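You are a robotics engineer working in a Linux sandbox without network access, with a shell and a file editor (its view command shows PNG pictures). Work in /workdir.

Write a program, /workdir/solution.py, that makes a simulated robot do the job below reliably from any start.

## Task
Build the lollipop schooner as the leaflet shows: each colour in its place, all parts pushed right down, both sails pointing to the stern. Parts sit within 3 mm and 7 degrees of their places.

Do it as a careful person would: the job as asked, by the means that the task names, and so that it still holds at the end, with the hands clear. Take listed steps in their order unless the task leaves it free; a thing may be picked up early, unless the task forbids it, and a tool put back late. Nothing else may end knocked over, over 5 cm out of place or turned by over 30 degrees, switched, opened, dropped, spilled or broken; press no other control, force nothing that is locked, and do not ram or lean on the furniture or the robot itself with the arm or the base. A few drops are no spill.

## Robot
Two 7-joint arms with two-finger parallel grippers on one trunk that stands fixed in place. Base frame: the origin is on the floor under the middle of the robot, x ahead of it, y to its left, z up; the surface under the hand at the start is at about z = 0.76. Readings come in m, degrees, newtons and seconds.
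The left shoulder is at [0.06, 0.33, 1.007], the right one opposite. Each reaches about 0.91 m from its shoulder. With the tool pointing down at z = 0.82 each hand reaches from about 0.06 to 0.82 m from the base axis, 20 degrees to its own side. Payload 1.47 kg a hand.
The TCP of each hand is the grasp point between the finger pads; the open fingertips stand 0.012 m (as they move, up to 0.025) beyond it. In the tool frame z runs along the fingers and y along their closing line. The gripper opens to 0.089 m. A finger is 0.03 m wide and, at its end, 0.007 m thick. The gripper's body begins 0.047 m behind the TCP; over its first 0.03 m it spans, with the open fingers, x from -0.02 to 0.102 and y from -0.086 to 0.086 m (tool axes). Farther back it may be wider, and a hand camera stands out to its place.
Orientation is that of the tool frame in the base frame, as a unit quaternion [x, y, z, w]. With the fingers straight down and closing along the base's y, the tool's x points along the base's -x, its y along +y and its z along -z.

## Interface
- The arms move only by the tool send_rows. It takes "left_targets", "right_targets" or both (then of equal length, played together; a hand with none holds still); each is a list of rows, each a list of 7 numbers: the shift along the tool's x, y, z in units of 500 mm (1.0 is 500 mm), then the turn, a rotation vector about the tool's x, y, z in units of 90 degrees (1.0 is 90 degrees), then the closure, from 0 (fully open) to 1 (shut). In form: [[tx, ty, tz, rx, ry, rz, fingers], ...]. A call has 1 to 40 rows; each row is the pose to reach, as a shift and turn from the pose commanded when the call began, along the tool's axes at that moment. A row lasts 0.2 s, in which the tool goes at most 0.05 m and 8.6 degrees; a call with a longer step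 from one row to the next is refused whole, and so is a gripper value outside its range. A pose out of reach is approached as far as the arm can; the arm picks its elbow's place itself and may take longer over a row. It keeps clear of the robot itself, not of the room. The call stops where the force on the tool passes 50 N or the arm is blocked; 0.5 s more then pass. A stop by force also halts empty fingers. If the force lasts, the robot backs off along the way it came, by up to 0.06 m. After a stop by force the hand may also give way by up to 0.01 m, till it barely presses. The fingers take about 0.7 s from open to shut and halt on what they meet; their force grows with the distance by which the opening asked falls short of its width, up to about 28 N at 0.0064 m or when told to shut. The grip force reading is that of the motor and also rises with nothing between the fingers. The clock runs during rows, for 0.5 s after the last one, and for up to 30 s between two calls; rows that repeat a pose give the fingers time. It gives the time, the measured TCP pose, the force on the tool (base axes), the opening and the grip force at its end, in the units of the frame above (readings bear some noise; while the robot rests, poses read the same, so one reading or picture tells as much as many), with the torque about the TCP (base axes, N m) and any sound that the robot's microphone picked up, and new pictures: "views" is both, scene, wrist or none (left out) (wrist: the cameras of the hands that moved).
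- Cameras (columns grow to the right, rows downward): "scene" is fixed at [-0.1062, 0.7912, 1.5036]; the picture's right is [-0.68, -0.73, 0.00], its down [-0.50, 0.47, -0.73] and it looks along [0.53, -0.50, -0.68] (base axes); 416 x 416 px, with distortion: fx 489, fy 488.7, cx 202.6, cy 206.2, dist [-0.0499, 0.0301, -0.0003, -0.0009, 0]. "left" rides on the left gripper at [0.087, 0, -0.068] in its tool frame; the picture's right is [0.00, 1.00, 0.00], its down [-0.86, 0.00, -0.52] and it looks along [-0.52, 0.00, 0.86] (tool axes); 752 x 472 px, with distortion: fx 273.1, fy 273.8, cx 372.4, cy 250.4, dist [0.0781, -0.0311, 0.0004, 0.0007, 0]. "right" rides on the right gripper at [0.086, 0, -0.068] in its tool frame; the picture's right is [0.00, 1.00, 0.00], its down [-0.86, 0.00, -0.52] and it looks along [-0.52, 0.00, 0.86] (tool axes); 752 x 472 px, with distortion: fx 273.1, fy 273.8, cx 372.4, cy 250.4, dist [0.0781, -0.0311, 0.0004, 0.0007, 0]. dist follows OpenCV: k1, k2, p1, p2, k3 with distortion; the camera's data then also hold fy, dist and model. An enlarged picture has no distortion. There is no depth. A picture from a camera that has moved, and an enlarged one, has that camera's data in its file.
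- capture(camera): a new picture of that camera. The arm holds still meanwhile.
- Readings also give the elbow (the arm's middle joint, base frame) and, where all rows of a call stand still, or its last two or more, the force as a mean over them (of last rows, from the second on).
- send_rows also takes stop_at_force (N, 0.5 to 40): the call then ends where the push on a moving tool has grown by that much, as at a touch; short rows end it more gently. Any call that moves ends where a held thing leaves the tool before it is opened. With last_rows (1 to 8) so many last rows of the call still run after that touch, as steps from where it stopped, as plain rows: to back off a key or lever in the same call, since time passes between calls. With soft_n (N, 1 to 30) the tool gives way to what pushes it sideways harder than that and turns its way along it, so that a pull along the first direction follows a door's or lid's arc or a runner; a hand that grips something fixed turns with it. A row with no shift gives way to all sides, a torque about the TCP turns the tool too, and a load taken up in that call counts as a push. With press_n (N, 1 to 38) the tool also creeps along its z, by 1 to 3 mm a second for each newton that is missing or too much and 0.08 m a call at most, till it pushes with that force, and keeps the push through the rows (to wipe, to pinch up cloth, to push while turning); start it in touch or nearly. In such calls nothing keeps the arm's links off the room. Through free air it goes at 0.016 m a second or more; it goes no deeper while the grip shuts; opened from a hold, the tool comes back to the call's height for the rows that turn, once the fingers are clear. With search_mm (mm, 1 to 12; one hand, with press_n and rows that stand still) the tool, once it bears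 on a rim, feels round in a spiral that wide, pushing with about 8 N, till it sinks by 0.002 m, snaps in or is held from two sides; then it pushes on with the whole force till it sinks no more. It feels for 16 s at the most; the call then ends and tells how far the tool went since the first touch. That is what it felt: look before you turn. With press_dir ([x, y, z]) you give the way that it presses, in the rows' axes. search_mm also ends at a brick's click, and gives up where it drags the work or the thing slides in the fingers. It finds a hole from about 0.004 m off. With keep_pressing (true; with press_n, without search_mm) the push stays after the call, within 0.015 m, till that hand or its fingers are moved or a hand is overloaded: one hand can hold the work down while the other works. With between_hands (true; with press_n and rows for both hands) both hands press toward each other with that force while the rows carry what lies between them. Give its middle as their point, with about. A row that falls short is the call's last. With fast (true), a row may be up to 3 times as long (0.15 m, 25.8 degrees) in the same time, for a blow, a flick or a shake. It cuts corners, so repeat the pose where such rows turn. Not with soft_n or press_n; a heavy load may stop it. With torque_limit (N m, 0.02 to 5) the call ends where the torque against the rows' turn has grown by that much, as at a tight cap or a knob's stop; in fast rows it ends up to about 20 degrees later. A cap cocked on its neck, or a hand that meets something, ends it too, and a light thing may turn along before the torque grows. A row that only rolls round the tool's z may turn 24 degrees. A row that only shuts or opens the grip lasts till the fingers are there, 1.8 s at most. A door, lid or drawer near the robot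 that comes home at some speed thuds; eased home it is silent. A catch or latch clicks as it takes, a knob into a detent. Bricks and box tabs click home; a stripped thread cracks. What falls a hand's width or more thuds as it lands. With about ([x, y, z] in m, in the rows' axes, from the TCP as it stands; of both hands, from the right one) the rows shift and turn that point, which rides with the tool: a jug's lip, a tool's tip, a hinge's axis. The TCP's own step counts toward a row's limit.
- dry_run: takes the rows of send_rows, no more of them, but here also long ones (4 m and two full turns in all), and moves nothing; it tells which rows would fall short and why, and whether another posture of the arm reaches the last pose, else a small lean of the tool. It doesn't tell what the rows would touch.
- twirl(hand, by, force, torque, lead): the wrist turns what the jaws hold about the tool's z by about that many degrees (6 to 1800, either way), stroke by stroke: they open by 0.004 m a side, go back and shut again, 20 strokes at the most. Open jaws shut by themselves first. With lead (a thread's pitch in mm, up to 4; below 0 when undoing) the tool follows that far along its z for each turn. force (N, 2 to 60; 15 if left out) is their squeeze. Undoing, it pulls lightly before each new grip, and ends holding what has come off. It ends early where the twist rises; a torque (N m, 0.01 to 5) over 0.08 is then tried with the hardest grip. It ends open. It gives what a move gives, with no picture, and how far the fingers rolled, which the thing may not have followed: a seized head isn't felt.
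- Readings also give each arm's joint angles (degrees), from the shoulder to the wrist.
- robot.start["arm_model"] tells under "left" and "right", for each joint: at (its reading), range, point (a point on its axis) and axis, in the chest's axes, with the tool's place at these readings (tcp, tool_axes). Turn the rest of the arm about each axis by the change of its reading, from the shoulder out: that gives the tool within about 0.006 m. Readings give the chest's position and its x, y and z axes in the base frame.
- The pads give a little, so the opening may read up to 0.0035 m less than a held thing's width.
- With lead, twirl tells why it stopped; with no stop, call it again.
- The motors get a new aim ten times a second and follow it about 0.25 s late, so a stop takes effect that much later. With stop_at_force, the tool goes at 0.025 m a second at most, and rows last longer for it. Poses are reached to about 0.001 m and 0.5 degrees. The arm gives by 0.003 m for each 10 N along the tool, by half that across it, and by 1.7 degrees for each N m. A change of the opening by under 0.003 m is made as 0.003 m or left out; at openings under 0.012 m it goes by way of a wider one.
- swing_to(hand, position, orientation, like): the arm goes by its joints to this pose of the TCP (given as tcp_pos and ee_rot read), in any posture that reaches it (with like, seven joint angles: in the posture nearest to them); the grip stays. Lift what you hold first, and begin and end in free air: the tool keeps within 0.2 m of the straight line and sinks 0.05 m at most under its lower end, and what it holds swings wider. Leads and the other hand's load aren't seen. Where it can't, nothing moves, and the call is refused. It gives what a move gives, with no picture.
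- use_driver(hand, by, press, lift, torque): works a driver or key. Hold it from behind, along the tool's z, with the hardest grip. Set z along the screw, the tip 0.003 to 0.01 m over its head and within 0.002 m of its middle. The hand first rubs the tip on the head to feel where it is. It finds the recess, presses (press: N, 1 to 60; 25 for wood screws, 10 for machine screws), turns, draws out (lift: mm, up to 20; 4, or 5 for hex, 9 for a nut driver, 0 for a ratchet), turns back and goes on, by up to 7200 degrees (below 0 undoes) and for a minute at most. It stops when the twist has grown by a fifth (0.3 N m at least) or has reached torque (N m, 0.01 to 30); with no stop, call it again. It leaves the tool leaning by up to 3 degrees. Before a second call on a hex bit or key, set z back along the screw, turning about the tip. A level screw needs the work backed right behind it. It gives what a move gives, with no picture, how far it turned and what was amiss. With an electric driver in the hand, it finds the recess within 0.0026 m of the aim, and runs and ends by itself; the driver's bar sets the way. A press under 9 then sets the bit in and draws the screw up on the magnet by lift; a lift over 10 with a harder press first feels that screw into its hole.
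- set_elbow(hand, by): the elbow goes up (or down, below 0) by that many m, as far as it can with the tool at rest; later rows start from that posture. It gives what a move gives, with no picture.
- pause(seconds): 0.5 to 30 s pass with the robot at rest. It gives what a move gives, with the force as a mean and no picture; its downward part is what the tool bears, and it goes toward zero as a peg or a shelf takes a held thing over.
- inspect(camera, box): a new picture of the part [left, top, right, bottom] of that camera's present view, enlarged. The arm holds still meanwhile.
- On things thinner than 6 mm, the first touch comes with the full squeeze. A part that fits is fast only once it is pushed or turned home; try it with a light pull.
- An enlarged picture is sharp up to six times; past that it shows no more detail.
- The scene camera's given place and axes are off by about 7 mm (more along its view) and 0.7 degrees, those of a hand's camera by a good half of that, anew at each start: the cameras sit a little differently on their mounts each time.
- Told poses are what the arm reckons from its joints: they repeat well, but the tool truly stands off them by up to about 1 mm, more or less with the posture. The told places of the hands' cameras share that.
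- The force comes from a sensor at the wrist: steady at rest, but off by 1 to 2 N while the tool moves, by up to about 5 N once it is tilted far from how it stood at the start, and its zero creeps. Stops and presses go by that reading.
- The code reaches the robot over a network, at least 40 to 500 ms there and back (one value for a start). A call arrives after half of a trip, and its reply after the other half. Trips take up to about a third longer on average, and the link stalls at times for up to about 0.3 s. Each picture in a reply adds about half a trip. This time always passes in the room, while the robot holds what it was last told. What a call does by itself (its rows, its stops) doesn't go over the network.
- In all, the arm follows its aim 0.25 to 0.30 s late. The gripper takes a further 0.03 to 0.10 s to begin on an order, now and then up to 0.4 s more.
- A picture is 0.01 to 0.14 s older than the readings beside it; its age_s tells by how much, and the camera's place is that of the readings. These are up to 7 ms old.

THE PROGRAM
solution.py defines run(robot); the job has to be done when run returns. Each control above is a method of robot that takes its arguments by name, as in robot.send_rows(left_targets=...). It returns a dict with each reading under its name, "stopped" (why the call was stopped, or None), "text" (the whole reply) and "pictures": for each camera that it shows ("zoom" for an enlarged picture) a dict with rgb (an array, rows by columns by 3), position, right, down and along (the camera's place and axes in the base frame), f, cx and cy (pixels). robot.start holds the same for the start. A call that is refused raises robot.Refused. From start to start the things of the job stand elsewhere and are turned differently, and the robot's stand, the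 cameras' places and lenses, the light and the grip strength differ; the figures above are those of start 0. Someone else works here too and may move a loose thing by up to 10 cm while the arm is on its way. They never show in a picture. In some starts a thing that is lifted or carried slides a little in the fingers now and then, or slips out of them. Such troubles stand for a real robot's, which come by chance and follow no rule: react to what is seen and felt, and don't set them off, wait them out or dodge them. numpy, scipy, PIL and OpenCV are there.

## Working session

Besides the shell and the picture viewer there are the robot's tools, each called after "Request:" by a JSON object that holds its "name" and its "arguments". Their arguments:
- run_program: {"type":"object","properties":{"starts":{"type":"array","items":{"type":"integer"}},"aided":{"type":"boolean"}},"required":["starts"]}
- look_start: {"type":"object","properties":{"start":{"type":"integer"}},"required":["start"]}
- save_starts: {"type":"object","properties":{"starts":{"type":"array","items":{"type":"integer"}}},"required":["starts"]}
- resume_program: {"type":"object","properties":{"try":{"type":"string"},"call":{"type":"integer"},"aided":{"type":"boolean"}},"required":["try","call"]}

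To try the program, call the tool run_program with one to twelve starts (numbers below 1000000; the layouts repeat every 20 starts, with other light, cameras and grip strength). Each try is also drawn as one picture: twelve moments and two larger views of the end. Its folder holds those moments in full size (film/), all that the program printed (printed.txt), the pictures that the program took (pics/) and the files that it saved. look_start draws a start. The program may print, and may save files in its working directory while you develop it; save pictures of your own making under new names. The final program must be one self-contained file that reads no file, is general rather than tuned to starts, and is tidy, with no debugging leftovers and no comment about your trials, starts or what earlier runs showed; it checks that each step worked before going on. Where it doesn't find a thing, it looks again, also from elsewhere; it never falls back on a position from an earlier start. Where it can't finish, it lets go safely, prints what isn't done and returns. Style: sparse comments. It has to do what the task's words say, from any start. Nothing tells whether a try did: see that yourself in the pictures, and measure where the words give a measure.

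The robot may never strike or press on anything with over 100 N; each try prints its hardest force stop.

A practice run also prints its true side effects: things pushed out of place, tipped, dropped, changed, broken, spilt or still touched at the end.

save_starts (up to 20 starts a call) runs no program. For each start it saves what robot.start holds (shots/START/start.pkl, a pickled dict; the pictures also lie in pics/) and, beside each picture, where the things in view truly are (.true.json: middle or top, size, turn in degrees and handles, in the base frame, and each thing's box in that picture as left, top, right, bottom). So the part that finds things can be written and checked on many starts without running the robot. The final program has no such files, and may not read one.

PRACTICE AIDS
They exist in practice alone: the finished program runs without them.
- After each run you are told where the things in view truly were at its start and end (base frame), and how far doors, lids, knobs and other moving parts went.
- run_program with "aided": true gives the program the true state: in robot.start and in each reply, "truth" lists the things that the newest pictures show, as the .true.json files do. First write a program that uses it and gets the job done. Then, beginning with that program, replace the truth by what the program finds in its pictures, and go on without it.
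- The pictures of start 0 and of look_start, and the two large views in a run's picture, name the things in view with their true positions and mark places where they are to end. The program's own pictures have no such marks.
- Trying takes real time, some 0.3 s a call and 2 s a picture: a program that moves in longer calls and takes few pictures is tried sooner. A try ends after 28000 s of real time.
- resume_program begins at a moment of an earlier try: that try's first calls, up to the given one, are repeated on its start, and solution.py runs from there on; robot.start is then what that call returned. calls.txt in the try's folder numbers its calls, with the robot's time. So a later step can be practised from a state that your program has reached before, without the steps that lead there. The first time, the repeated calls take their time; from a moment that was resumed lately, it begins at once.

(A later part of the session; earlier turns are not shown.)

View /workdir/runs/053_start205/film.png

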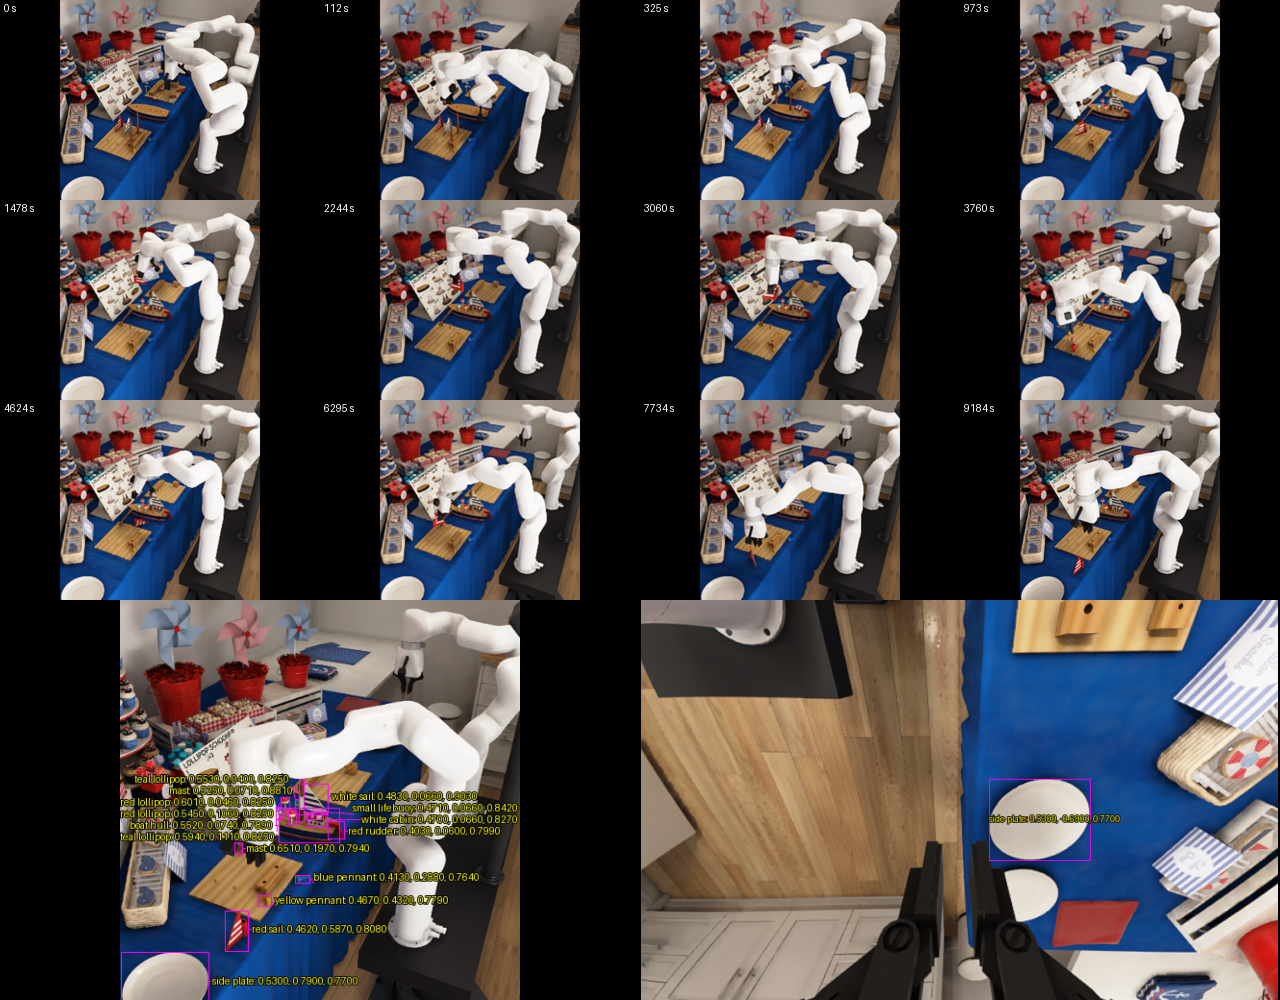

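```bash
cd /workdir; cat src/j_job.py
```

```text
# ---------------------------------------------------------------- the job

# Where a part goes in the hull's frame, over what stretch it is guided, and how far it may drop at the end (mm).
Place = collections.namedtuple('Place', 'name kind at travel slack mast', defaults=(0, None))
MAIN_MAST, FOREMAST = Place('main mast', 'mast', (0, 0, 0), 23), Place('foremast', 'mast', (102, 0, 0), 23)
STEPS = [
    [Place('rudder', 'rudder', (-110, 0, 0), 19, 4), Place('cabin', 'cabin', (-57.5, 0, 0), 9, 2)],
    [Place('lifebuoy', 'lifebuoy', (-57.5, 0, 32), 9, 3)],
    [MAIN_MAST, FOREMAST],
    [Place('aft port lollipop', 'red lollipop', (22, 33, 41), 24),
     Place('fore port lollipop', 'teal lollipop', (70, 33, 41), 24),
     Place('aft starboard lollipop', 'teal lollipop', (22, -33, 41), 24),
     Place('fore starboard lollipop', 'red lollipop', (70, -33, 41), 24)],
    [Place('mainsail', 'white sail', (0, 0, 45.5), 120, 0, MAIN_MAST),
     Place('foresail', 'red sail', (102, 0, 45.5), 120, 0, FOREMAST)],
    [Place('main pennant', 'blue pennant', (0, 0, 150), 15, 0, MAIN_MAST),
     Place('fore pennant', 'yellow pennant', (102, 0, 150), 15, 0, FOREMAST)]]
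PLACES = [place for step in STEPS for place in step]
NARROW, LIFT, MARGINS = 0.014, 0.055, (2 * MM, 1.1 * MM)
LEVEL = spread([3, 3, 0.7], [0.1, 0.1, 1.5])


def hover_height(place):
    return (max(place.travel, 28 if place.kind == 'rudder' else 0) + 18) * MM


def whereabouts(thing, margin=0.012):
    return round_about(apply(thing.T, thing.shape.corners[::7]), margin)


def plain(thing):
    """Whether the last fit found the thing's edges; those of the white sail vanish before white paper."""
    return thing.support > (0.38 if thing.kind == 'white sail' else 0.5) and thing.lines > 15


class Astray(Trouble):
    pass


class Scene:
    """Keeps track of where the things are."""

    def __init__(self, robot):
        self.room = Room()
        self.arms = left, right = [Arm(robot, side, self.room) for side in ('left', 'right')]
        left.other, right.other = right, left
        self.hull, self.boards, self.mounted, self.missing = None, [], {}, []
        self.tries, self.doubted = collections.Counter(), []

    def loose(self):
        taken = [self.hull, *self.boards, *self.mounted.values(), *(arm.load for arm in self.arms)]
        return [t for t in self.room.things if t not in taken]

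    def lose(self, part):
        self.room.things.remove(part)
        self.mounted = {place: t for place, t in self.mounted.items() if t is not part}
        self.missing.append(part)
        for arm in self.arms:
            if arm.load is part:
                arm.hold(None)

    def refit(self, priors, views, ranges, **options):
        """Fits the things; one that is not found stays as it was, and what is mounted moves with the hull."""
        before = {thing: thing.T for thing in [self.hull, *priors]}
        for fixture, height in zip([self.hull] + self.boards, (DECK, BOARD, BOARD)):
            if fixture in priors:
                fixture.T = pose([*fixture.T[:2, 3], self.room.table + height * MM]) @ turn(Z, heading(fixture.T[:, 0]))
        fit(priors, views, self.room.things, ranges, **options)
        for thing in priors:
            if not plain(thing):
                thing.T = before[thing]
        for thing in self.mounted.values():
            if thing not in priors:
                thing.T = self.hull.T @ inv(before[self.hull]) @ thing.T

    def overview(self, aside=0):
        for arm, y in zip(self.arms, (0.42, -0.08)):
            T = frame([0.39 + aside / 2, y + aside, self.room.table + 0.4], -Z, Y)
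            q = arm.posture(T, self.room.things, near=arm.q)[0]
            if q is not None:
                arm.travel(q)
        return [arm.picture() for arm in self.arms]

    def outline_of(self, kind, views, height, taken):
        T, score = match_outline(views, kind, self.room.table + height * MM, self.room.front, taken)
        if score < 0.35:
            raise Trouble(f'the {kind} is not to be seen')
        return T

    def views_of(self, centre, radius, bearing=0):
        """Pictures of a place from all sides."""
        points = centre + radius * np.array(box((-0.7, 0, 0.7), (-0.7, 0, 0.7), (0,)))
        arms = sorted((arm for arm in self.arms if not arm.load), key=lambda arm: norm(arm.chain.shoulder - centre))
        distances, views = np.array([1, 1.17, 1.4]) * (0.13 + radius), []
        hiders = [t for t in self.room.things if t.kind in SHAPES]
        for arm in arms:
            if not arm.other.load:
                arm.make_room([frame(centre + [0, dy, 0.2], -Z, Y) for dy in (-0.12, 0.12)])
            arm.open(NARROW)
            for way in (level(bearing + a, rise) for a, rise in ((72, 52), (0, 66), (288, 52), (180, 55))):
                if arm.look_at(points, distances, lambda w: (angle(w, way) / 20) ** 2, hiders):
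                    views.append(arm.picture(round_about(centre, radius) if radius < 0.1 else None))
            if len(views) > 2:
                break
        return views

    def survey(self, aside):
        room = self.room
        room.things = []
        for arm in self.arms:
            arm.open(NARROW)
            arm.line(shifted(arm.T, Z * (room.table + 0.38 - arm.T[2, 3])), step=0.045)
        views = self.overview(aside)
        room.front, self.boards = front_edge(views, room.table), []
        for _ in range(2):
            T = self.outline_of('lollipop board', views, BOARD, self.boards)
            self.boards.append(Thing('lollipop board', T @ turn(Z, 180 * (T[0, 0] < 0))))
        right, left = sorted(self.boards, key=lambda t: t.T[1, 3])
        self.boards = [Thing('lollipop board', right.T), Thing('rigging board', left.T)]
        room.front = max(room.front, min(apply(t.T, t.shape.corners)[:, 0].min() for t in self.boards) - 0.04)
        self.hull = Thing('hull', self.outline_of('hull', views, DECK, self.boards))
        room.things = fixtures = [self.hull] + self.boards
        fit({t: spread([8, 8, 0.2], [0.05, 0.05, 2]) for t in fixtures}, views, [], (16, 10, 6, 4))
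        for arm in self.arms:
            balance_colours(arm, views, fixtures)
        map_clutter(room, views)
        room.things = fixtures + [Thing('unknown', t.T, Shape([Piece(box((-130, 130), (-145, 145), (0, top)), ANY)], 30))
                                  for t, top in zip(self.boards, (100, 195))]
        close = [self.views_of(t.T[:3, 3] + 0.03 * Z, 0.165) for t in self.boards]
        views += close[0] + close[1]
        deck = apply(self.hull.T, MM * np.array(box((-124, 25, 174), (-50, 50), (1,))))
        for arm, bearing in zip(self.arms, (120, 240)):
            if arm.look_at(deck, (0.27, 0.33, 0.4), lambda w: (angle(w, level(bearing, 55)) / 25) ** 2, fixtures):
                views.append(arm.picture(deck))
        room.things = list(fixtures)
        for ranges in ((14, 9, 5, 3, 2, 1.5), (3, 2, 1.5)):
            for view in views:
                view.T = view.tool @ view.arm.mount
            fit({t: spread([30, 30, 0.2], [0.05, 0.05, 3]) for t in fixtures}, views, [], ranges,
                {arm: spread(5, 0.4) for arm in self.arms})
        for arm in self.arms:
            balance_colours(arm, views, fixtures)
        map_clutter(room, views)
        self.missing = [Thing(p.kind, self.boards[p.kind.split()[-1] in ('mast', 'sail', 'pennant')].T) for p in PLACES]
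        for board, pictures in zip(self.boards, close):
            self.search(pictures, board.T[:3, 3], 0.25, [t for t in self.missing if t.T is board.T])
        map_clutter(room, views)

    def search(self, views, centre, radius, wanted):
        found = Search(self.room, views, centre, radius, self.room.things).find([t.kind for t in wanted], wanted)
        for thing in found:
            alike = [t for t in self.missing if t.kind == thing.kind]
            self.missing.remove(min(alike, key=lambda t: norm(t.middle - thing.middle)))
            self.room.things.append(thing)
        if found:
            fit({t: spread(2, 6) for t in found}, views, self.room.things, (3, 2, 1.5))
        for pennant in (t for t in found if 'pennant' in t.kind):
            if turn_over(pennant, views + self.end_views(pennant), self.room.things):
                fit({pennant: spread(2, 6)}, views, self.room.things, (3, 2, 1.5))

    def end_views(self, pennant):
        """Pictures of the ends of a pennant that lies on its side."""
        views, hiders = [], [t for t in self.room.things if t is not pennant]
        for z, outward in PENNANT_ENDS if abs(pennant.T[2, 2]) < 0.6 else []:
            points, axis = apply(pennant.T, MM * np.array(rod(5.5, z, z, sides=6))), outward * pennant.T[:3, 2]
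            for arm in sorted(self.arms, key=lambda arm: norm(arm.chain.shoulder - pennant.middle)):
                if not arm.load and arm.look_at(points, (0.16, 0.22, 0.3), lambda way: 16 * (1 - way @ axis) ** 2, hiders):
                    views.append(arm.picture(whereabouts(pennant, 0.03)))
                    break
        return views

    def look_over(self, centre, radius, bearing=0):
        """Brings the knowledge of a place up to date and looks there for what is missing."""
        views = self.views_of(centre, radius, bearing)
        if len(views) < 2:
            return
        for fixture in [self.hull] + self.boards:
            if fixture.distance(centre[None], 0.3)[0] < radius:
                self.refit({fixture: LEVEL}, views, (8, 4, 2), steady=True)
                if fixture.support < 0.4 and fixture.lines > 100:
                    return self.find_again(fixture)
        for thing in self.loose():
            if norm((thing.middle - centre)[:2]) < radius + 0.03:
                fit({thing: spread(1.5, 4)}, views, self.room.things, (3, 2, 1.5), steady=True)
                if thing.support < 0.55 and thing.lines > 40:
                    self.lose(thing)
        self.search(views, centre, radius + 0.03, list(self.missing))

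    def find_again(self, fixture):
        """Finds the hull or a board after it has been moved."""
        views, before = self.overview(RNG.uniform(-0.05, 0.05)), fixture.T
        others = [t for t in [self.hull] + self.boards if t is not fixture]
        T = self.outline_of(fixture.kind, views, (before[2, 3] - self.room.table) / MM, others)
        fixture.T = min(T, T @ turn(Z, 180 * (fixture is not self.hull)), key=lambda T: gap(T, before)[1])
        fit({fixture: spread([8, 8, 0.2], [0.05, 0.05, 2])}, views, others, (16, 10, 6, 4, 2))
        riders = self.mounted.values() if fixture is self.hull else [
            t for t in self.loose() if fixture.shape.distance(apply(inv(before), t.middle[None]) * [1, 1, 0], 1)[0] == 0]
        for thing in riders:
            thing.T = fixture.T @ inv(before) @ thing.T

    def locate(self, part):
        """Looks for a missing part where it was last known to be, and then all along the table."""
        last = np.r_[max(part.middle[0], self.room.front + 0.06), part.middle[1], self.room.table + 0.025]
        sweep = [np.array([self.room.front + 0.17, y, last[2]]) for y in np.arange(-0.45, 0.8, 0.24)]
        places = [(last, 0.125, 0), (last, 0.17, 40)] + [(p, 0.18, 20) for p in sorted(sweep, key=lambda p: norm(p - last))]
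        for place in places:
            if part in self.missing:
                self.look_over(*place)
        if part in self.missing:
            raise Trouble(f'the {part.kind} is nowhere to be seen')

    def goal(self, place):
        """Where the part belongs, going by the mast as it stands if it sits on one."""
        if place.mast in self.mounted:
            mast = self.mounted[place.mast].T
            return frame(apply(mast, place.at[2] * MM * Z), mast[:3, 2], self.hull.T[:3, 1])
        return self.hull.T @ pose(np.array(place.at) * MM)

    def error(self, place, part):
        """How far the part is above and beside its place, and by how many degrees it is turned and leans."""
        goal = self.goal(place)
        like, foot = nearest_like(part.kind, goal, part.T), -41 * MM * Z * ('lollipop' in part.kind)
        offset, D = (apply(part.T, foot) - apply(goal, foot)) @ goal[:3, :3], inv(like) @ part.T
        return offset[2], norm(offset[:2]), abs(np.degrees(rotvec(D[:3, :3])[2])), angle(D[:3, 2], Z)

    def sits(self, place, part, leeway=1.0):
        return np.less(self.error(place, part), leeway * np.array([2.6 * MM, 3 * MM, 3.5, 7])).all()

    def guided(self, place, part):
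        """Whether the part is on its pin or in its hole, however far."""
        high, aside, _, lean = self.error(place, part)
        return high < (place.travel - 2) * MM and aside < 6 * MM and lean < 12

    def covered(self, place):
        return any(p.at[:2] == place.at[:2] and p.at[2] > place.at[2] for p in self.mounted)

    def base_priors(self, place):
        mast = self.mounted.get(place.mast)
        if mast:
            return {mast: spread([1.2, 1.2, 0.7], 2, lever=mast.T[:3, 3] - 0.012 * Z - mast.middle)}
        return {self.hull: LEVEL}

    def watch(self, arm, points, subjects, later=(), unlike=None, twice=False):
        """Pictures of the points from two sides: by the other arm and, if they show there, by the arm as it stands."""
        def penalty(way):
            slant = 8 * (way[2] - 0.52) ** 2
            return slant + (4 * (way @ first) ** 2 if unlike is None else 2 * (way @ first) ** 2 + 5 * (way @ unlike) ** 4)

        hiders, window = [t for t in self.room.things if t not in subjects], round_about(points, 0.022)
        eye = arm.camera().eye
        first = unit(eye - points.mean(0))
        blind = not arm.camera().sees(points, hiders).any() or any(t.distance(eye[None], 1)[0] < 0.04 for t in hiders)
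        views = [] if blind else [arm.picture(window)]
        arm.other.open(NARROW)
        for _ in range(2 if blind or twice else 1):
            if arm.other.look_at(points, (0.17, 0.22, 0.3), penalty, hiders, arm.bodies([arm.T, *later])):
                views.append(arm.other.picture(window))
                first, unlike = 0 * Z, unit(views[-1].eye - points.mean(0))
        return views or [arm.picture(window)]


class Builder(Scene):
    def grip_prior(self, arm, slip=1):
        return spread([2.5 * slip, 0.7, 2.5 * slip], [2.5, 5 * slip, 2.5], arm.T, apply(arm.T, 0.014 * Z) - arm.load.middle)

    def see_load(self, arm, views, priors=None):
        """Finds the held part in the views, also if it has slid in the fingers."""
        part = arm.load
        self.refit({part: self.grip_prior(arm), **(priors or {})}, views, (7, 4, 2.5, 1.5))
        if part.support < 0.6:
            held, pivot = arm.T @ arm.grip, apply(arm.T, 0.014 * Z)
            slides = RNG.normal(size=(3000, 6)) * [0.009, 0.001, 0.009, 0.06, 0.45, 0.06] * RNG.random((3000, 1)) ** 0.5
            poses = np.array([about(pivot, pose(R=arm.T[:3, :3]) @ twist(s) @ pose(R=arm.T[:3, :3].T)) @ held for s in slides])
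            others = [t for t in self.room.things if t is not part]
< truncated lines 277-384 >
...else 3):
            goal, priors = nearest_like(part.kind, self.goal(place), part.T), self.base_priors(place)
            T, mouth = goal @ inv(arm.grip), apply(self.goal(place), mouth_of(place))
            later = [T, backed(T, STANDOFF)]
            arm.make_room(later)
            points = np.vstack([mouth, apply(part.T, key_points(part.kind))])
            twice = stick and shifts > 0
            views = self.watch(arm, points, [part, *priors], later, None if twice else unlike, twice)
            unlike = None
            if self.see_load(arm, views, priors):
                arm.hold(part)
            if not all(map(plain, [part, *priors])):
                unlike, blind = unit(views[-1].eye - mouth), blind + 1
                if blind > 1 and plain(part):
                    raise Astray(f'the place of the {place.name} is not to be seen')
                if blind > 2 or not arm.grasps(arm.pinch):
                    raise Trouble(f'the {part.kind} is not to be seen in the hand')
                continue
            T, up = nearest_like(part.kind, self.goal(place), part.T) @ inv(arm.grip), self.goal(place)[:3, 2]
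            if stick:
                mouth = apply(self.goal(place), -place.at[2] * MM * Z)
                T = shifted(T, hole_offset(mouth, 2.4 * MM, views, self.room.things) * [1, 1, 0])
            short = site.shortfall(arm, T)
            if short > (place.slack + 3) * MM or gap(arm.T, T)[1] > 20:
                self.room.mishaps.append(T)
                arm.line(shifted(arm.T, 0.015 * Z))
                return False
            near = shifted(T, up * (place.travel + 5) * MM)
            if shifts < 3 and np.greater(gap(arm.T, near), (4 * MM, 2.5)).any():
                level_with = shifted(near, up * max(0, (arm.T - near)[:3, 3] @ up))
                arm.line(level_with, near, step=0.006, stop_at_force=4)
                shifts += 1
                continue
            unlike, tip = unit(views[-1].eye - mouth), apply(arm.grip, mouth_of(place) - place.travel * MM * Z)
            aside = next_aim([apply(miss, tip) - apply(T, tip) for miss in misses], unlike)
            for _ in range(2 if stick else 1):
                if self.lower(arm, place, shifted(T, aside + up * short), short, [shifted(near, aside)]):
                    return True
                late = place.travel * MM - (arm.T - T)[:3, 3] @ up
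                arm.line(shifted(arm.T, up * ((near - arm.T)[:3, 3] @ up)), step=0.004)
                shifts, misses = 1, misses + [shifted(T, aside)]
                # A touch that comes late shows that the part is nearer to the camera than it seemed.
                hint = -np.clip(late / unlike[2], -3 * MM, 3 * MM) * unlike * [1, 1, 0]
                if norm(hint - aside) < MM or abs(late) > 5 * MM:
                    break
                aside = hint
        self.room.mishaps.append(misses[0])
        raise Trouble(f'the {place.name} does not go on')

    def lower(self, arm, place, T, short=0, via=()):
        """Pushes the part down its guide till the tool is at T, `short` of home; says whether it got there."""
        def left():
            return (arm.T - T)[:3, 3] @ up

        def at_mouth():
            return left() + short > (place.travel - 4) * MM

        def push_home(force):
            if left() > 1 * MM:
                arm.line(shifted(arm.T, -up * (left() + 2 * MM)), step=0.003, stop_at_force=force, soft_n=2.5)

        firm, up = arm.pinch != BALL, self.goal(place)[:3, 2]
        arm.line(*via, shifted(T, -2 * MM * up), step=0.004, stop_at_force=4 if firm else 3)
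        if firm and left() + short < (place.travel + 3) * MM:
            push_home(9)
            if at_mouth():
                arm.rows([arm.T] * 3, press_n=8, search_mm=3, press_dir=(-up @ arm.T[:3, :3]).tolist())
                push_home(9)
        elif left() + short < (place.travel - 3) * MM:
            push_home(5)
        return left() < 2.5 * MM and arm.grasps(arm.pinch)

    def let_go(self, arm, gape=GAPE):
        arm.hold(None)
        arm.open(max(arm.pinch, arm.width) + gape)
        arm.line(backed(arm.T, STANDOFF), step=0.01)

    def verify(self, arm, place):
        """Measures how the part sits; unless it is home, it counts as loose again."""
        part, unlike = self.mounted[place], None
        for _ in range(2):
            part.T = nearest_like(part.kind, self.goal(place), part.T)
            priors = self.base_priors(place)
            views = self.watch(arm, apply(part.T, key_points(part.kind, True)), [part, *priors], unlike=unlike)
            self.refit({part: spread([1.5, 1.5, 4], [3, 3, 8]), **priors}, views, (6, 3.5, 2, 1.5))
            if plain(part) and self.sits(place, part):
                return
            unlike = unit(views[-1].eye - part.middle)
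        del self.mounted[place]
        if not plain(part):
            self.lose(part)
        raise Trouble(f'the {place.name} does not sit right')

    def mount(self, part, place, source, choice):
        arm = self.pick(part, source, choice)
        for _ in range(5):
            site = self.place_site(place, part, [arm], pinch_of(arm), 1 * MM)
            q = site.handy(arm)
            if q is None:
                arm = self.pass_on(arm, place)
                continue
            arm.travel(q)
            try:
                done = self.insert(arm, place, site)
            except Astray:
                self.find_again(self.hull)
                continue
            if done:
                self.mounted[place] = part
                self.let_go(arm, site.widest(arm))
                return self.verify(arm, place)
        raise Trouble(f'no way to hold the {part.kind} for its place')

    def adjust(self, part, place):
        """Turns and pushes home a part that is on its guide already; says whether there was a way to take it."""
        site = Site(self.arms, part, part.T, pinches_of(part.kind), 0, None, 1.5 * MM)
        way_home = nearest_like(part.kind, self.goal(place), part.T) @ inv(part.T)
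        for choice in choose(site.pinches, [site], 100):
            T = way_home @ choice.poses[0]
            if clearance(hand_shape(choice.width + site.gape), T[None], site.things)[0] > MM and reachable(choice, [site]):
                arm = self.grip(part, site, choice)
                self.lower(arm, place, nearest_like(part.kind, self.goal(place), part.T) @ inv(arm.grip))
                self.mounted[place] = part
                self.let_go(arm, site.gape)
                self.verify(arm, place)
                return True
        return False

    def set_down(self, arm):
        """Lays the load on a free spot, as flat as the grip allows and handy for its place, or else on whatever is below."""
        arm.dismiss_other()
        part, depth = arm.load, arm.T[2, 3] - self.room.table
        place = next(p for p in PLACES if p.kind == part.kind and p not in self.mounted)
        rests, fingers = np.array(Model(part.kind).rests), arm.grip[2, :3]
        spots = (T for lean in (0, 0.4, 1, 3) for T in resting_places(self.room, part, unit(rests + lean * fingers))[:25])
        options = ((T, Site([arm], part, T, pinch_of(arm), LIFT, 0.012).handy(arm)) for T in spots)
        for k, (T, q) in enumerate(o for o in options if o[1] is not None):
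            part.T = T
            handy = k > 5 or self.plan(part, place, MARGINS[0])
            arm.carry()
            if handy and arm.reach(q):
                depth = LIFT + 4 * MM
                break
        arm.line(shifted(arm.T, -depth * Z), step=0.005, stop_at_force=3)
        self.let_go(arm)
        self.lose(part)

    def push(self, part):
        """Pushes or rolls the part into the open with the shut fingers; says whether there was a way."""
        for arm, q, T, stroke, rolls in ways_to_push(self.arms, part):
            arm.dismiss_other()
            arm.open(0)
            arm.travel(q)
            arm.make_room([T, shifted(T, stroke)])
            T = shifted(T, (self.look_again(arm, part) @ T - T)[:3, 3] * [1, 1, 0])
            touched = arm.line(shifted(T, 0.045 * Z), shifted(T, 4 * MM * Z), step=0.004, stop_at_force=2.5)
            touched = touched or arm.line(shifted(T, -5 * MM * rolls * Z), step=0.0015, stop_at_force=2.5)
            if rolls and touched:
                arm.line(arm.T, arm.T, shifted(arm.T, stroke), step=0.003, press_n=4, press_dir=(-arm.T[2, :3]).tolist())
            elif not rolls:
                start = shifted(arm.T, 1.5 * MM * Z * bool(touched))
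                arm.line(start, shifted(start, stroke), step=0.003, stop_at_force=4)
                arm.line(shifted(arm.T, -2 * MM * unit(stroke)))
            arm.line(shifted(arm.T, 0.05 * Z), step=0.01)
            self.lose(part)
            return True
        return False

    def free(self, part):
        """Moves a part that cannot be taken as it lies, or a neighbour that hems it in."""
        neighbours = [t for t in self.loose() if t is not part and clearance(part.shape, part.T[None], [t], 0.03)[0] < 0.025]
        for thing in sorted([part] + neighbours, key=lambda t: self.tries[t.kind]):
            self.tries[thing.kind] += 1
            for margin in MARGINS:
                site = self.pick_site(thing, margin)
                for choice in choose(site.pinches, [site])[:30]:
                    if reachable(choice, [site]):
                        return self.set_down(self.pick(thing, site, choice))
            if self.push(thing):
                return None
        self.lose(part)
        raise Trouble(f'the {part.kind} cannot be taken')

    def do_next(self, places):
        for part in [t for t in self.missing if t.kind in [p.kind for p in places]]:
            self.locate(part)
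        pairs = [(part, place) for place in places for part in self.loose() if part.kind == place.kind]
        for part, place in pairs:
            if self.guided(place, part):
                self.tries[place] += 1
                if not self.sits(place, part) and self.tries[place] < 3 and self.adjust(part, place):
                    return None
                if self.sits(place, part, 1.5) or self.covered(place):
                    self.mounted[place] = part
                    return None
        for margin in MARGINS:
            for place in places:
                plans = [(plan, part) for part, p in pairs if p is place and (plan := self.plan(part, place, margin))]
                if plans:
                    (_, source, choice), part = min(plans, key=lambda o: o[0][0])
                    self.tries[place] = 0
                    return self.mount(part, place, source, choice)
        return self.free(pairs[RNG.integers(len(pairs))][0])

    def check_all(self):
        """Looks the boat over; what does not sit right counts as loose again."""
        views = self.views_of(apply(self.hull.T, [0, 0, 0.06]), 0.14)
        self.refit({self.hull: LEVEL}, views, (8, 4, 2))
        if not plain(self.hull):
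            self.find_again(self.hull)
            raise Trouble('the boat is not where it was')
        doubtful = []
        for place, part in self.mounted.items():
            fit({part: spread(2, [3, 3, 8])}, views, self.room.things, (4, 2.5, 1.5), steady=True)
            hidden = self.covered(place) and not place.mast
            if not (hidden or self.tries[place] > 2 or (plain(part) and self.sits(place, part))):
                doubtful.append(place)
        for place in doubtful:
            self.verify(self.look_closer(self.mounted[place]), place)

    def look_closer(self, part):
        points, hiders = apply(part.T, key_points(part.kind, True)), [t for t in self.room.things if t is not part]
        for arm in sorted(self.arms, key=lambda arm: norm(arm.chain.shoulder - part.middle)):
            if arm.look_at(points, (0.17, 0.22, 0.3), lambda way: 5 * (way[2] - 0.55) ** 2, hiders):
                break
        return arm

    def recover(self):
        """Frees the hands after something went wrong."""
        for arm in self.arms:
            arm.line(shifted(arm.T, 0.02 * Z), step=0.005, stop_at_force=8)
            if arm.load and not arm.grasps(arm.pinch):
                self.lose(arm.load)
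        for arm in self.arms:
            if arm.load:
                self.set_down(arm)

    def work(self):
        """Does the next thing that is due; says whether all is done."""
        if any(arm.load for arm in self.arms):
            self.recover()
        for step in STEPS:
            if places := [place for place in step if place not in self.mounted]:
                self.do_next(places)
                return False
        self.check_all()
        return True

    def attempt(self, action, *arguments):
        try:
            return action(*arguments)
        except Exception as trouble:
            print(f'Trouble: {trouble}.')
            self.tries['trouble'] += 1
            return False

    def build(self):
        if any(self.attempt(self.survey, aside) is None for aside in (0, 0.07, -0.07)):
            for _ in range(70):
                if self.tries['trouble'] > 30 or self.attempt(self.work):
                    break
        if any(arm.load for arm in self.arms):
            self.attempt(self.recover)
        for arm in self.arms:
            self.attempt(arm.park)
        undone = [place.name for place in PLACES if place not in self.mounted or not self.sits(place, self.mounted[place], 1.5)]
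        print('Not done: ' + ', '.join(undone) + '.' if undone else 'The schooner is built.')


def key_points(kind, mounted=False):
    """Points of a part that a picture has to show."""
    points = {'rudder': [(0, 0, 0), (0, 0, 14), (-30, 0, -30), (10, 0, 8)],
              'cabin': box((-24, 24), (-18, 18), (4,)) + [(0, 0, 33)],
              'lifebuoy': box((-14, 14), (-14, 14), (2,)),
              'mast': [(0, 0, z) for z in ((3, 45, 100, 160) if mounted else (-20, 0, 25, 50))],
              'lollipop': [(0, 0, z) for z in ((-38, -22, 0, 10) if mounted else (-64, -52, 0))],
              'sail': [(0, 0, 0), (0, 0, 25), (0, 0, 50), (-55, 0, 10)],
              'pennant': [(0, 0, -8), (0, 0, 2), (0, 0, 19), (-36, 0, 11)]}
    return np.array(points[kind.split()[-1]]) * MM


def mouth_of(place):
    """Where, in the seated part's frame, it first meets its guide."""
    return np.array([0, 0, {'lollipop': -39, 'mast': 2, 'rudder': 2}.get(place.kind.split()[-1], place.travel + 2)]) * MM


def next_aim(misses, sight):
    """A small offset that keeps off the spots that missed; pictures tell least along their line of sight."""
    offsets = np.array([r * MM * level(a) for r in np.arange(0, 3.1, 0.25) for a in range(0, 360, 15)])
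    costs = (offsets ** 2).sum(1) / MM ** 2 - 0.6 * (offsets @ level(heading(sight)) / MM) ** 2
    for miss in misses:
        costs += 8 * np.exp(-(norm((offsets - miss)[:, :2], axis=1) / (1.1 * MM)) ** 3)
    return offsets[costs.argmin()]


def run(robot):
    Builder(robot).build()
```

```bash
cd /workdir; sed -n 275,390p src/j_job.py; ls runs/053_start205/pics | head -5; ls runs/053_start205/pics | grep png | sed -n 60,200p | tr '\n' ' '
```

```text
            poses = np.array([about(pivot, pose(R=arm.T[:3, :3]) @ twist(s) @ pose(R=arm.T[:3, :3].T)) @ held for s in slides])
            others = [t for t in self.room.things if t is not part]
            slid = Search(self.room, views, pivot, part.shape.radius + 0.04, others, aloft=True).best(part.kind, poses)
            if slid.support > part.support + 0.05:
                part.T = slid.T
                self.refit({part: self.grip_prior(arm), **(priors or {})}, views, (3, 2, 1.5))
        return plain(part)

    def place_site(self, place, part, arms, pinches, margin=2 * MM):
        return Site(arms, part, self.goal(place), pinches, hover_height(place), place.slack * MM, margin)

    def pick_site(self, part, margin):
        guides = [p for p in PLACES if p.kind == part.kind and self.guided(p, part)]
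        return Site(self.arms, part, part.T, pinches_of(part.kind), max([LIFT, *map(hover_height, guides)]), None, margin)

    def plan(self, part, place, margin):
        """A cost, a site and a choice for taking the part so that the same hand can mount it, or else pass it on."""
        pinches = pinches_of(part.kind)
        source, target = self.pick_site(part, margin), self.place_site(place, part, self.arms, pinches, max(margin, 1.5 * MM))
        direct = next((c for c in choose(pinches, [source, target])[:40] if reachable(c, [source, target])), None)
        options = [(direct.cost, source, direct)] if direct else []
        if not direct or direct.cost > 5.5:
            for giver in varied(choose(pinches, [source], 300))[:16]:
                if len(options) < 5 and reachable(giver, [source]):
                    for taker, _ in handovers(target, giver.arm, part, inv(part.T) @ giver.poses[0], giver.width):
                        options.append((giver.cost + taker.cost + 3, source, giver))
                        break
        return min(options, key=lambda o: o[0], default=None)

    def close_on(self, arm, part, T, width):
        """Goes in along the fingers and grips."""
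        before = arm.width
        stopped = arm.line(backed(T, STANDOFF - 0.01), T, step=0.005, stop_at_force=4)
        if stopped and gap(arm.T, T)[0] < 3 * MM:
            arm.line(backed(arm.T, 1.5 * MM))
        if not stopped or gap(arm.T, T)[0] < 5 * MM:
            if arm.shut(width):
                part.T = shifted(part.T, arm.T[:3, 1] * ((arm.T - T)[:3, 3] @ arm.T[:3, 1]))
                arm.hold(part)
                arm.pinch = width
                return True
            arm.open(max(before, arm.width + 4 * MM))
        arm.line(backed(T, STANDOFF), step=0.01)
        return False

    def look_again(self, arm, part):
        """Checks from close by that the part still lies as it did; gives the small correction."""
        before, middle, views = part.T, part.middle, [arm.picture(whereabouts(part, 0.02))]
        fit({part: spread([1.2, 1.2, 0.6], 2.5)}, views, self.room.things, (4, 2.5, 1.5))
        confirmed = part.support > 0.25 and any(norm(middle - spot) < 4 * MM for spot in self.doubted)
        if part.lines > 15 and (not (plain(part) or confirmed) or norm(part.middle - middle) > 4 * MM):
            self.doubted.append(middle)
            self.lose(part)
            raise Trouble(f'the {part.kind} is not where it was')
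        if turn_over(part, views, self.room.things):
            raise Trouble(f'the {part.kind} is the other way up')
        return part.T @ inv(before)

    def grip(self, part, site, choice):
        arm, T = choice.arm, choice.poses[0]
        arm.dismiss_other()
        arm.open(choice.width + site.gape)
        arm.travel(site.approach(arm, T, arm.q)[0])
        arm.make_room([T, shifted(T, site.lift * Z)])
        seen = self.look_again(arm, part) @ T
        seen[2, 3] = np.clip(seen[2, 3], T[2, 3] - 0.5 * MM, T[2, 3] + 0.3 * MM)
        if not self.close_on(arm, part, seen, choice.width):
            self.room.mishaps.append(T)
            self.lose(part)
            raise Trouble(f'no hold on the {part.kind}')
        return arm

    def pick(self, part, site, choice):
        arm = self.grip(part, site, choice)
        if arm.line(shifted(arm.T, site.lift * Z), step=0.005, stop_at_force=12) or not arm.grasps(choice.width):
            self.room.mishaps.append(choice.poses[0])
            self.let_go(arm)
            self.lose(part)
            raise Trouble(f'the {part.kind} did not come along')
        return arm

    def pass_on(self, giver, place):
        """Hands the part to the other arm, in a pinch that serves to mount it."""
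        part, taker = giver.load, giver.other
        for margin in np.repeat(MARGINS, (2, 3)):
            target = self.place_site(place, part, [taker], pinches_of(part.kind), margin)
            choice, postures = next(handovers(target, giver, part, inv(giver.grip), giver.pinch), (None, None))
            if not choice:
                continue
            taker.open(choice.width + GAPE)
            giver.travel(postures[0])
            if not taker.reach(postures[1]):
                continue
            before = part.T
            if not self.see_load(giver, [arm.picture(whereabouts(part)) for arm in (taker, giver)]):
                raise Trouble(f'the {part.kind} is not to be seen in the hand')
            T = nearest_like(part.kind, part.T, before) @ choice.poses[1]
            giver.hold(part)
            if np.greater(gap(backed(T, STANDOFF), taker.T), (0.035, 20)).any():
                continue
            room = handover_room(T[None], choice.width, giver.T, giver.pinch)[0]
            if room > 1.5 * MM and self.close_on(taker, part, T, choice.width):
                self.let_go(giver)
                return taker
        raise Trouble(f'the {part.kind} cannot be passed to the other hand')

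    def insert(self, arm, place, site):
        """Lines the part up with its place by sight and lowers it by feel. Gives False if it has to be held otherwise."""
        part, stick, unlike, blind, shifts, misses = arm.load, arm.pinch == BALL, None, 0, 0, []
        while len(misses) < (10 if stick else 3):
            goal, priors = nearest_like(part.kind, self.goal(place), part.T), self.base_priors(place)
            T, mouth = goal @ inv(arm.grip), apply(self.goal(place), mouth_of(place))
            later = [T, backed(T, STANDOFF)]
            arm.make_room(later)
            points = np.vstack([mouth, apply(part.T, key_points(part.kind))])
            twice = stick and shifts > 0
000_left.json
000_left.png
000_right.json
000_right.png
000_scene.json
1153_right.png 1155_zoom.png 1157_zoom.png 1158_zoom.png 1162_zoom.png 1166_left.png 1167_right.png 1169_zoom.png 116_zoom.png 1171_zoom.png 1172_zoom.png 1173_zoom.png 1176_left.png 1177_right.png 1179_zoom.png 1181_zoom.png 1182_zoom.png 1186_zoom.png 1190_left.png 1191_right.png 1205_right.png 1207_right.png 1209_right.png 120_zoom.png 1213_right.png 1221_zoom.png 122_zoom.png 1231_zoom.png 1233_zoom.png 1234_zoom.png 1237_zoom.png 123_zoom.png 1250_left.png 1251_right.png 1260_zoom.png 1263_zoom.png 1264_zoom.png 1267_zoom.png 1281_left.png 1282_right.png 128_zoom.png 1291_zoom.png 1294_zoom.png 1295_zoom.png 1298_zoom.png 129_zoom.png 1311_left.png 1312_right.png 1321_zoom.png 1324_zoom.png 1325_zoom.png 1328_zoom.png 1341_left.png 1342_right.png 134_zoom.png 1352_zoom.png 1355_zoom.png 1356_zoom.png 1359_zoom.png 1372_left.png 1373_right.png 1387_left.png 1389_left.png 1391_left.png 1396_left.png 1402_zoom.png 1409_zoom.png 140_zoom.png 1411_zoom.png 1412_zoom.png 1416_zoom.png 1429_left.png 1430_right.png 1439_zoom.png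 1442_zoom.png 1443_zoom.png 1446_zoom.png 1459_left.png 1460_right.png 1469_zoom.png 146_zoom.png 1472_zoom.png 1473_zoom.png 1476_zoom.png 1489_left.png 148_zoom.png 1490_right.png 149_zoom.png 1500_zoom.png 1503_zoom.png 1504_zoom.png 1507_zoom.png 1520_left.png 1521_right.png 1530_zoom.png 1533_zoom.png 1534_zoom.png 1537_zoom.png 153_zoom.png 154_zoom.png 1550_left.png 1551_right.png 1565_left.png 1567_left.png 1569_left.png 1574_left.png 1579_zoom.png 1587_zoom.png 1589_zoom.png 1590_zoom.png 1593_zoom.png 1606_left.png 1607_right.png 1616_zoom.png 1619_zoom.png 1620_zoom.png 1623_zoom.png 162_zoom.png 1636_left.png 1637_right.png 1646_zoom.png 1649_zoom.png 1650_zoom.png 1653_zoom.png 1667_left.png 1668_right.png 1677_zoom.png 1680_zoom.png 1681_zoom.png 1684_zoom.png 168_zoom.png 1697_left.png 1698_right.png 1707_zoom.png 1710_zoom.png 1711_zoom.png 1714_zoom.png 171_zoom.png 1727_left.png 1728_right.png 173_zoom.png 
```

```bash
cd /workdir; sed -n 300,520p runs/053_start205/calls.txt | cut -c1-100 | tr '\n' ';'; cat runs/053_start205/pics/$(ls runs/053_start205/pics | grep json | sed -n 100p)
```

```text
300 577.4 s send_rows;301 579.2 s swing_to;302 580.8 s swing_to;303 582.3 s swing_to;304 583.7 s swing_to;305 583.9 s inspect;306 585.5 s send_rows;307 589.1 s swing_to;308 592.3 s swing_to;309 592.5 s inspect;310 594.5 s send_rows;311 594.6 s inspect;312 595.1 s inspect;313 602.8 s send_rows;314 604.0 s send_rows;315 606.1 s send_rows;316 606.3 s inspect;317 608.0 s swing_to;318 608.2 s inspect;319 611.6 s swing_to;320 613.0 s swing_to;321 615.8 s swing_to;322 617.7 s swing_to;323 618.8 s swing_to;324 619.0 s inspect;325 622.4 s send_rows;326 623.5 s send_rows;327 626.9 s send_rows;328 628.9 s swing_to;329 630.8 s swing_to;330 632.6 s swing_to;331 632.8 s inspect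;332 634.9 s swing_to;333 635.1 s inspect;334 637.0 s send_rows;335 637.2 s inspect;336 637.6 s inspect;337 639.8 s send_rows;338 643.9 s send_rows;339 647.2 s send_rows;340 647.4 s inspect;341 650.5 s swing_to;342 650.7 s inspect;343 652.3 s send_rows;344 652.5 s inspect;345 653.0 s inspect;346 659.9 s send_rows;347 661.4 s send_rows;348 667.7 s send_rows;349 667.9 s inspect;350 671.3 s swing_to;351 671.5 s inspect;352 673.1 s send_rows;353 673.2 s inspect;354 673.6 s inspect;355 675.2 s send_rows;356 675.4 s inspect;357 675.8 s inspect;358 683.0 s send_rows;359 684.5 s send_rows;360 690.9 s send_rows;361 692.8 s send_rows;362 694.7 s send_rows;363 696.6 s swing_to;364 701.5 s swing_to;365 703.4 s swing_to;366 706.8 s send_rows;367 707.9 s send_rows;368 710.0 s send_rows;369 711.7 s swing_to;370 713.1 s swing_to;371 714.6 s swing_to;372 716.3 s swing_to;373 719.3 s swing_to;374 721.7 s swing_to;375 721.8 s capture;376 724.6 s swing_to;377 724.8 s capture;378 727.9 s swing_to;379 728.1 s capture;380 732.2 s swing_to;381 735.3 s swing_to;382 735.5 s capture;383 741.6 s swing_to;384 742.8 s swing_to;385 744.4 s swing_to;386 746.7 s swing_to;387 748.8 s swing_to;388 750.1 s swing_to;389 750.2 s inspect;390 753.9 s send_rows;391 755.0 s send_rows;392 756.1 s send_rows;393 759.5 s send_rows;394 761.5 s swing_to;395 763.2 s swing_to;396 764.9 s swing_to;397 765.0 s inspect;398 768.8 s swing_to;399 772.0 s swing_to;400 772.2 s inspect;401 772.6 s inspect;402 775.6 s swing_to;403 778.1 s swing_to;404 778.2 s inspect;405 780.1 s swing_to;406 781.7 s swing_to;407 783.3 s swing_to;408 785.6 s swing_to;409 788.8 s swing_to;410 789.0 s capture;411 789.2 s capture;412 791.5 s swing_to;413 793.8 s swing_to;414 795.3 s swing_to;415 796.8 s swing_to;416 797.0 s inspect;417 799.8 s swing_to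;418 802.0 s swing_to;419 804.3 s swing_to;420 806.6 s swing_to;421 806.8 s inspect;422 807.2 s inspect;423 810.4 s swing_to;424 812.9 s swing_to;425 813.1 s inspect;426 815.6 s swing_to;427 817.1 s swing_to;428 819.4 s swing_to;429 821.0 s swing_to;430 824.1 s swing_to;431 824.3 s capture;432 824.6 s capture;433 827.1 s swing_to;434 829.4 s swing_to;435 830.9 s swing_to;436 832.4 s swing_to;437 832.6 s inspect;438 836.6 s swing_to;439 839.0 s swing_to;440 841.3 s swing_to;441 841.5 s inspect;442 841.9 s inspect;443 845.0 s swing_to;444 847.5 s swing_to;445 847.6 s inspect;446 850.2 s swing_to;447 851.6 s swing_to;448 853.6 s swing_to;449 856.8 s swing_to;450 857.0 s capture;451 857.2 s capture;452 860.1 s swing_to;453 862.9 s swing_to;454 863.1 s inspect;455 865.8 s swing_to;456 868.1 s swing_to;457 870.4 s swing_to;458 872.6 s swing_to;459 872.8 s inspect;460 873.2 s inspect;461 876.4 s swing_to;462 879.0 s swing_to;463 879.2 s inspect;464 881.0 s swing_to;465 883.2 s swing_to;466 885.2 s swing_to;467 888.4 s swing_to;468 888.6 s capture;469 888.9 s capture;470 891.9 s swing_to;471 893.3 s swing_to;472 896.1 s swing_to;473 896.3 s inspect;474 899.1 s swing_to;475 901.3 s swing_to;476 903.6 s swing_to;477 905.8 s swing_to;478 906.0 s inspect;479 906.4 s inspect;480 909.4 s swing_to;481 911.9 s swing_to;482 912.1 s inspect;483 914.5 s swing_to;484 916.0 s swing_to;485 918.1 s swing_to;486 921.3 s swing_to;487 921.5 s capture;488 921.7 s capture;489 924.3 s send_rows;490 926.3 s send_rows;491 929.0 s swing_to;492 932.9 s swing_to;493 934.4 s swing_to;494 936.0 s swing_to;495 937.6 s swing_to;496 939.1 s swing_to;497 940.7 s swing_to;498 942.2 s swing_to;499 943.9 s swing_to;500 947.2 s send_rows;501 948.3 s send_rows;502 950.4 s send_rows;503 951.6 s send_rows;504 952.8 s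 send_rows;505 955.0 s swing_to;506 955.2 s capture;507 957.4 s swing_to;508 957.5 s capture;509 960.5 s swing_to;510 960.7 s capture;511 962.9 s swing_to;512 963.1 s capture;513 966.8 s send_rows;514 967.9 s send_rows;515 970.7 s swing_to;516 973.5 s swing_to;517 973.6 s inspect;518 976.9 s send_rows;519 978.0 s send_rows;520 981.4 s send_rows;{"position": [0.3834, 0.0565, 0.9658], "right": [-0.0908, 0.9959, 0.0069], "down": [0.8531, 0.0742, 0.5164], "along": [0.5137, 0.0529, -0.8564], "f": 693.1, "cx": 348.3, "cy": 256.6, "age_s": 0.027}
```

```bash
cd /workdir; cat > v/mont.py <<'E'
import sys,glob,cv2,numpy as np,os
d=sys.argv[1]; a,b=int(sys.argv[2]),int(sys.argv[3])
fs=sorted([f for f in glob.glob(f'runs/{d}/pics/*.png') if a<=int(os.path.basename(f).split('_')[0])<=b],key=lambda f:int(os.path.basename(f).split('_')[0]))
W,H=400,300; ims=[]
for f in fs:
    im=cv2.imread(f); s=min(W/im.shape[1],H/im.shape[0]); im=cv2.resize(im,None,fx=s,fy=s,interpolation=cv2.INTER_AREA)
    c=np.zeros((H,W,3),np.uint8); c[:im.shape[0],:im.shape[1]]=im; cv2.putText(c,os.path.basename(f)[:-4],(4,18),0,0.6,(0,255,0),2); ims.append(c)
while len(ims)%4: ims.append(np.zeros((H,W,3),np.uint8))
cv2.imwrite('v/a.jpg',np.vstack([np.hstack(ims[i:i+4]) for i in range(0,len(ims),4)]),[1,88]); print(len(fs))
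E
python3 v/mont.py 053_start205 323 402
```

```text
23
```

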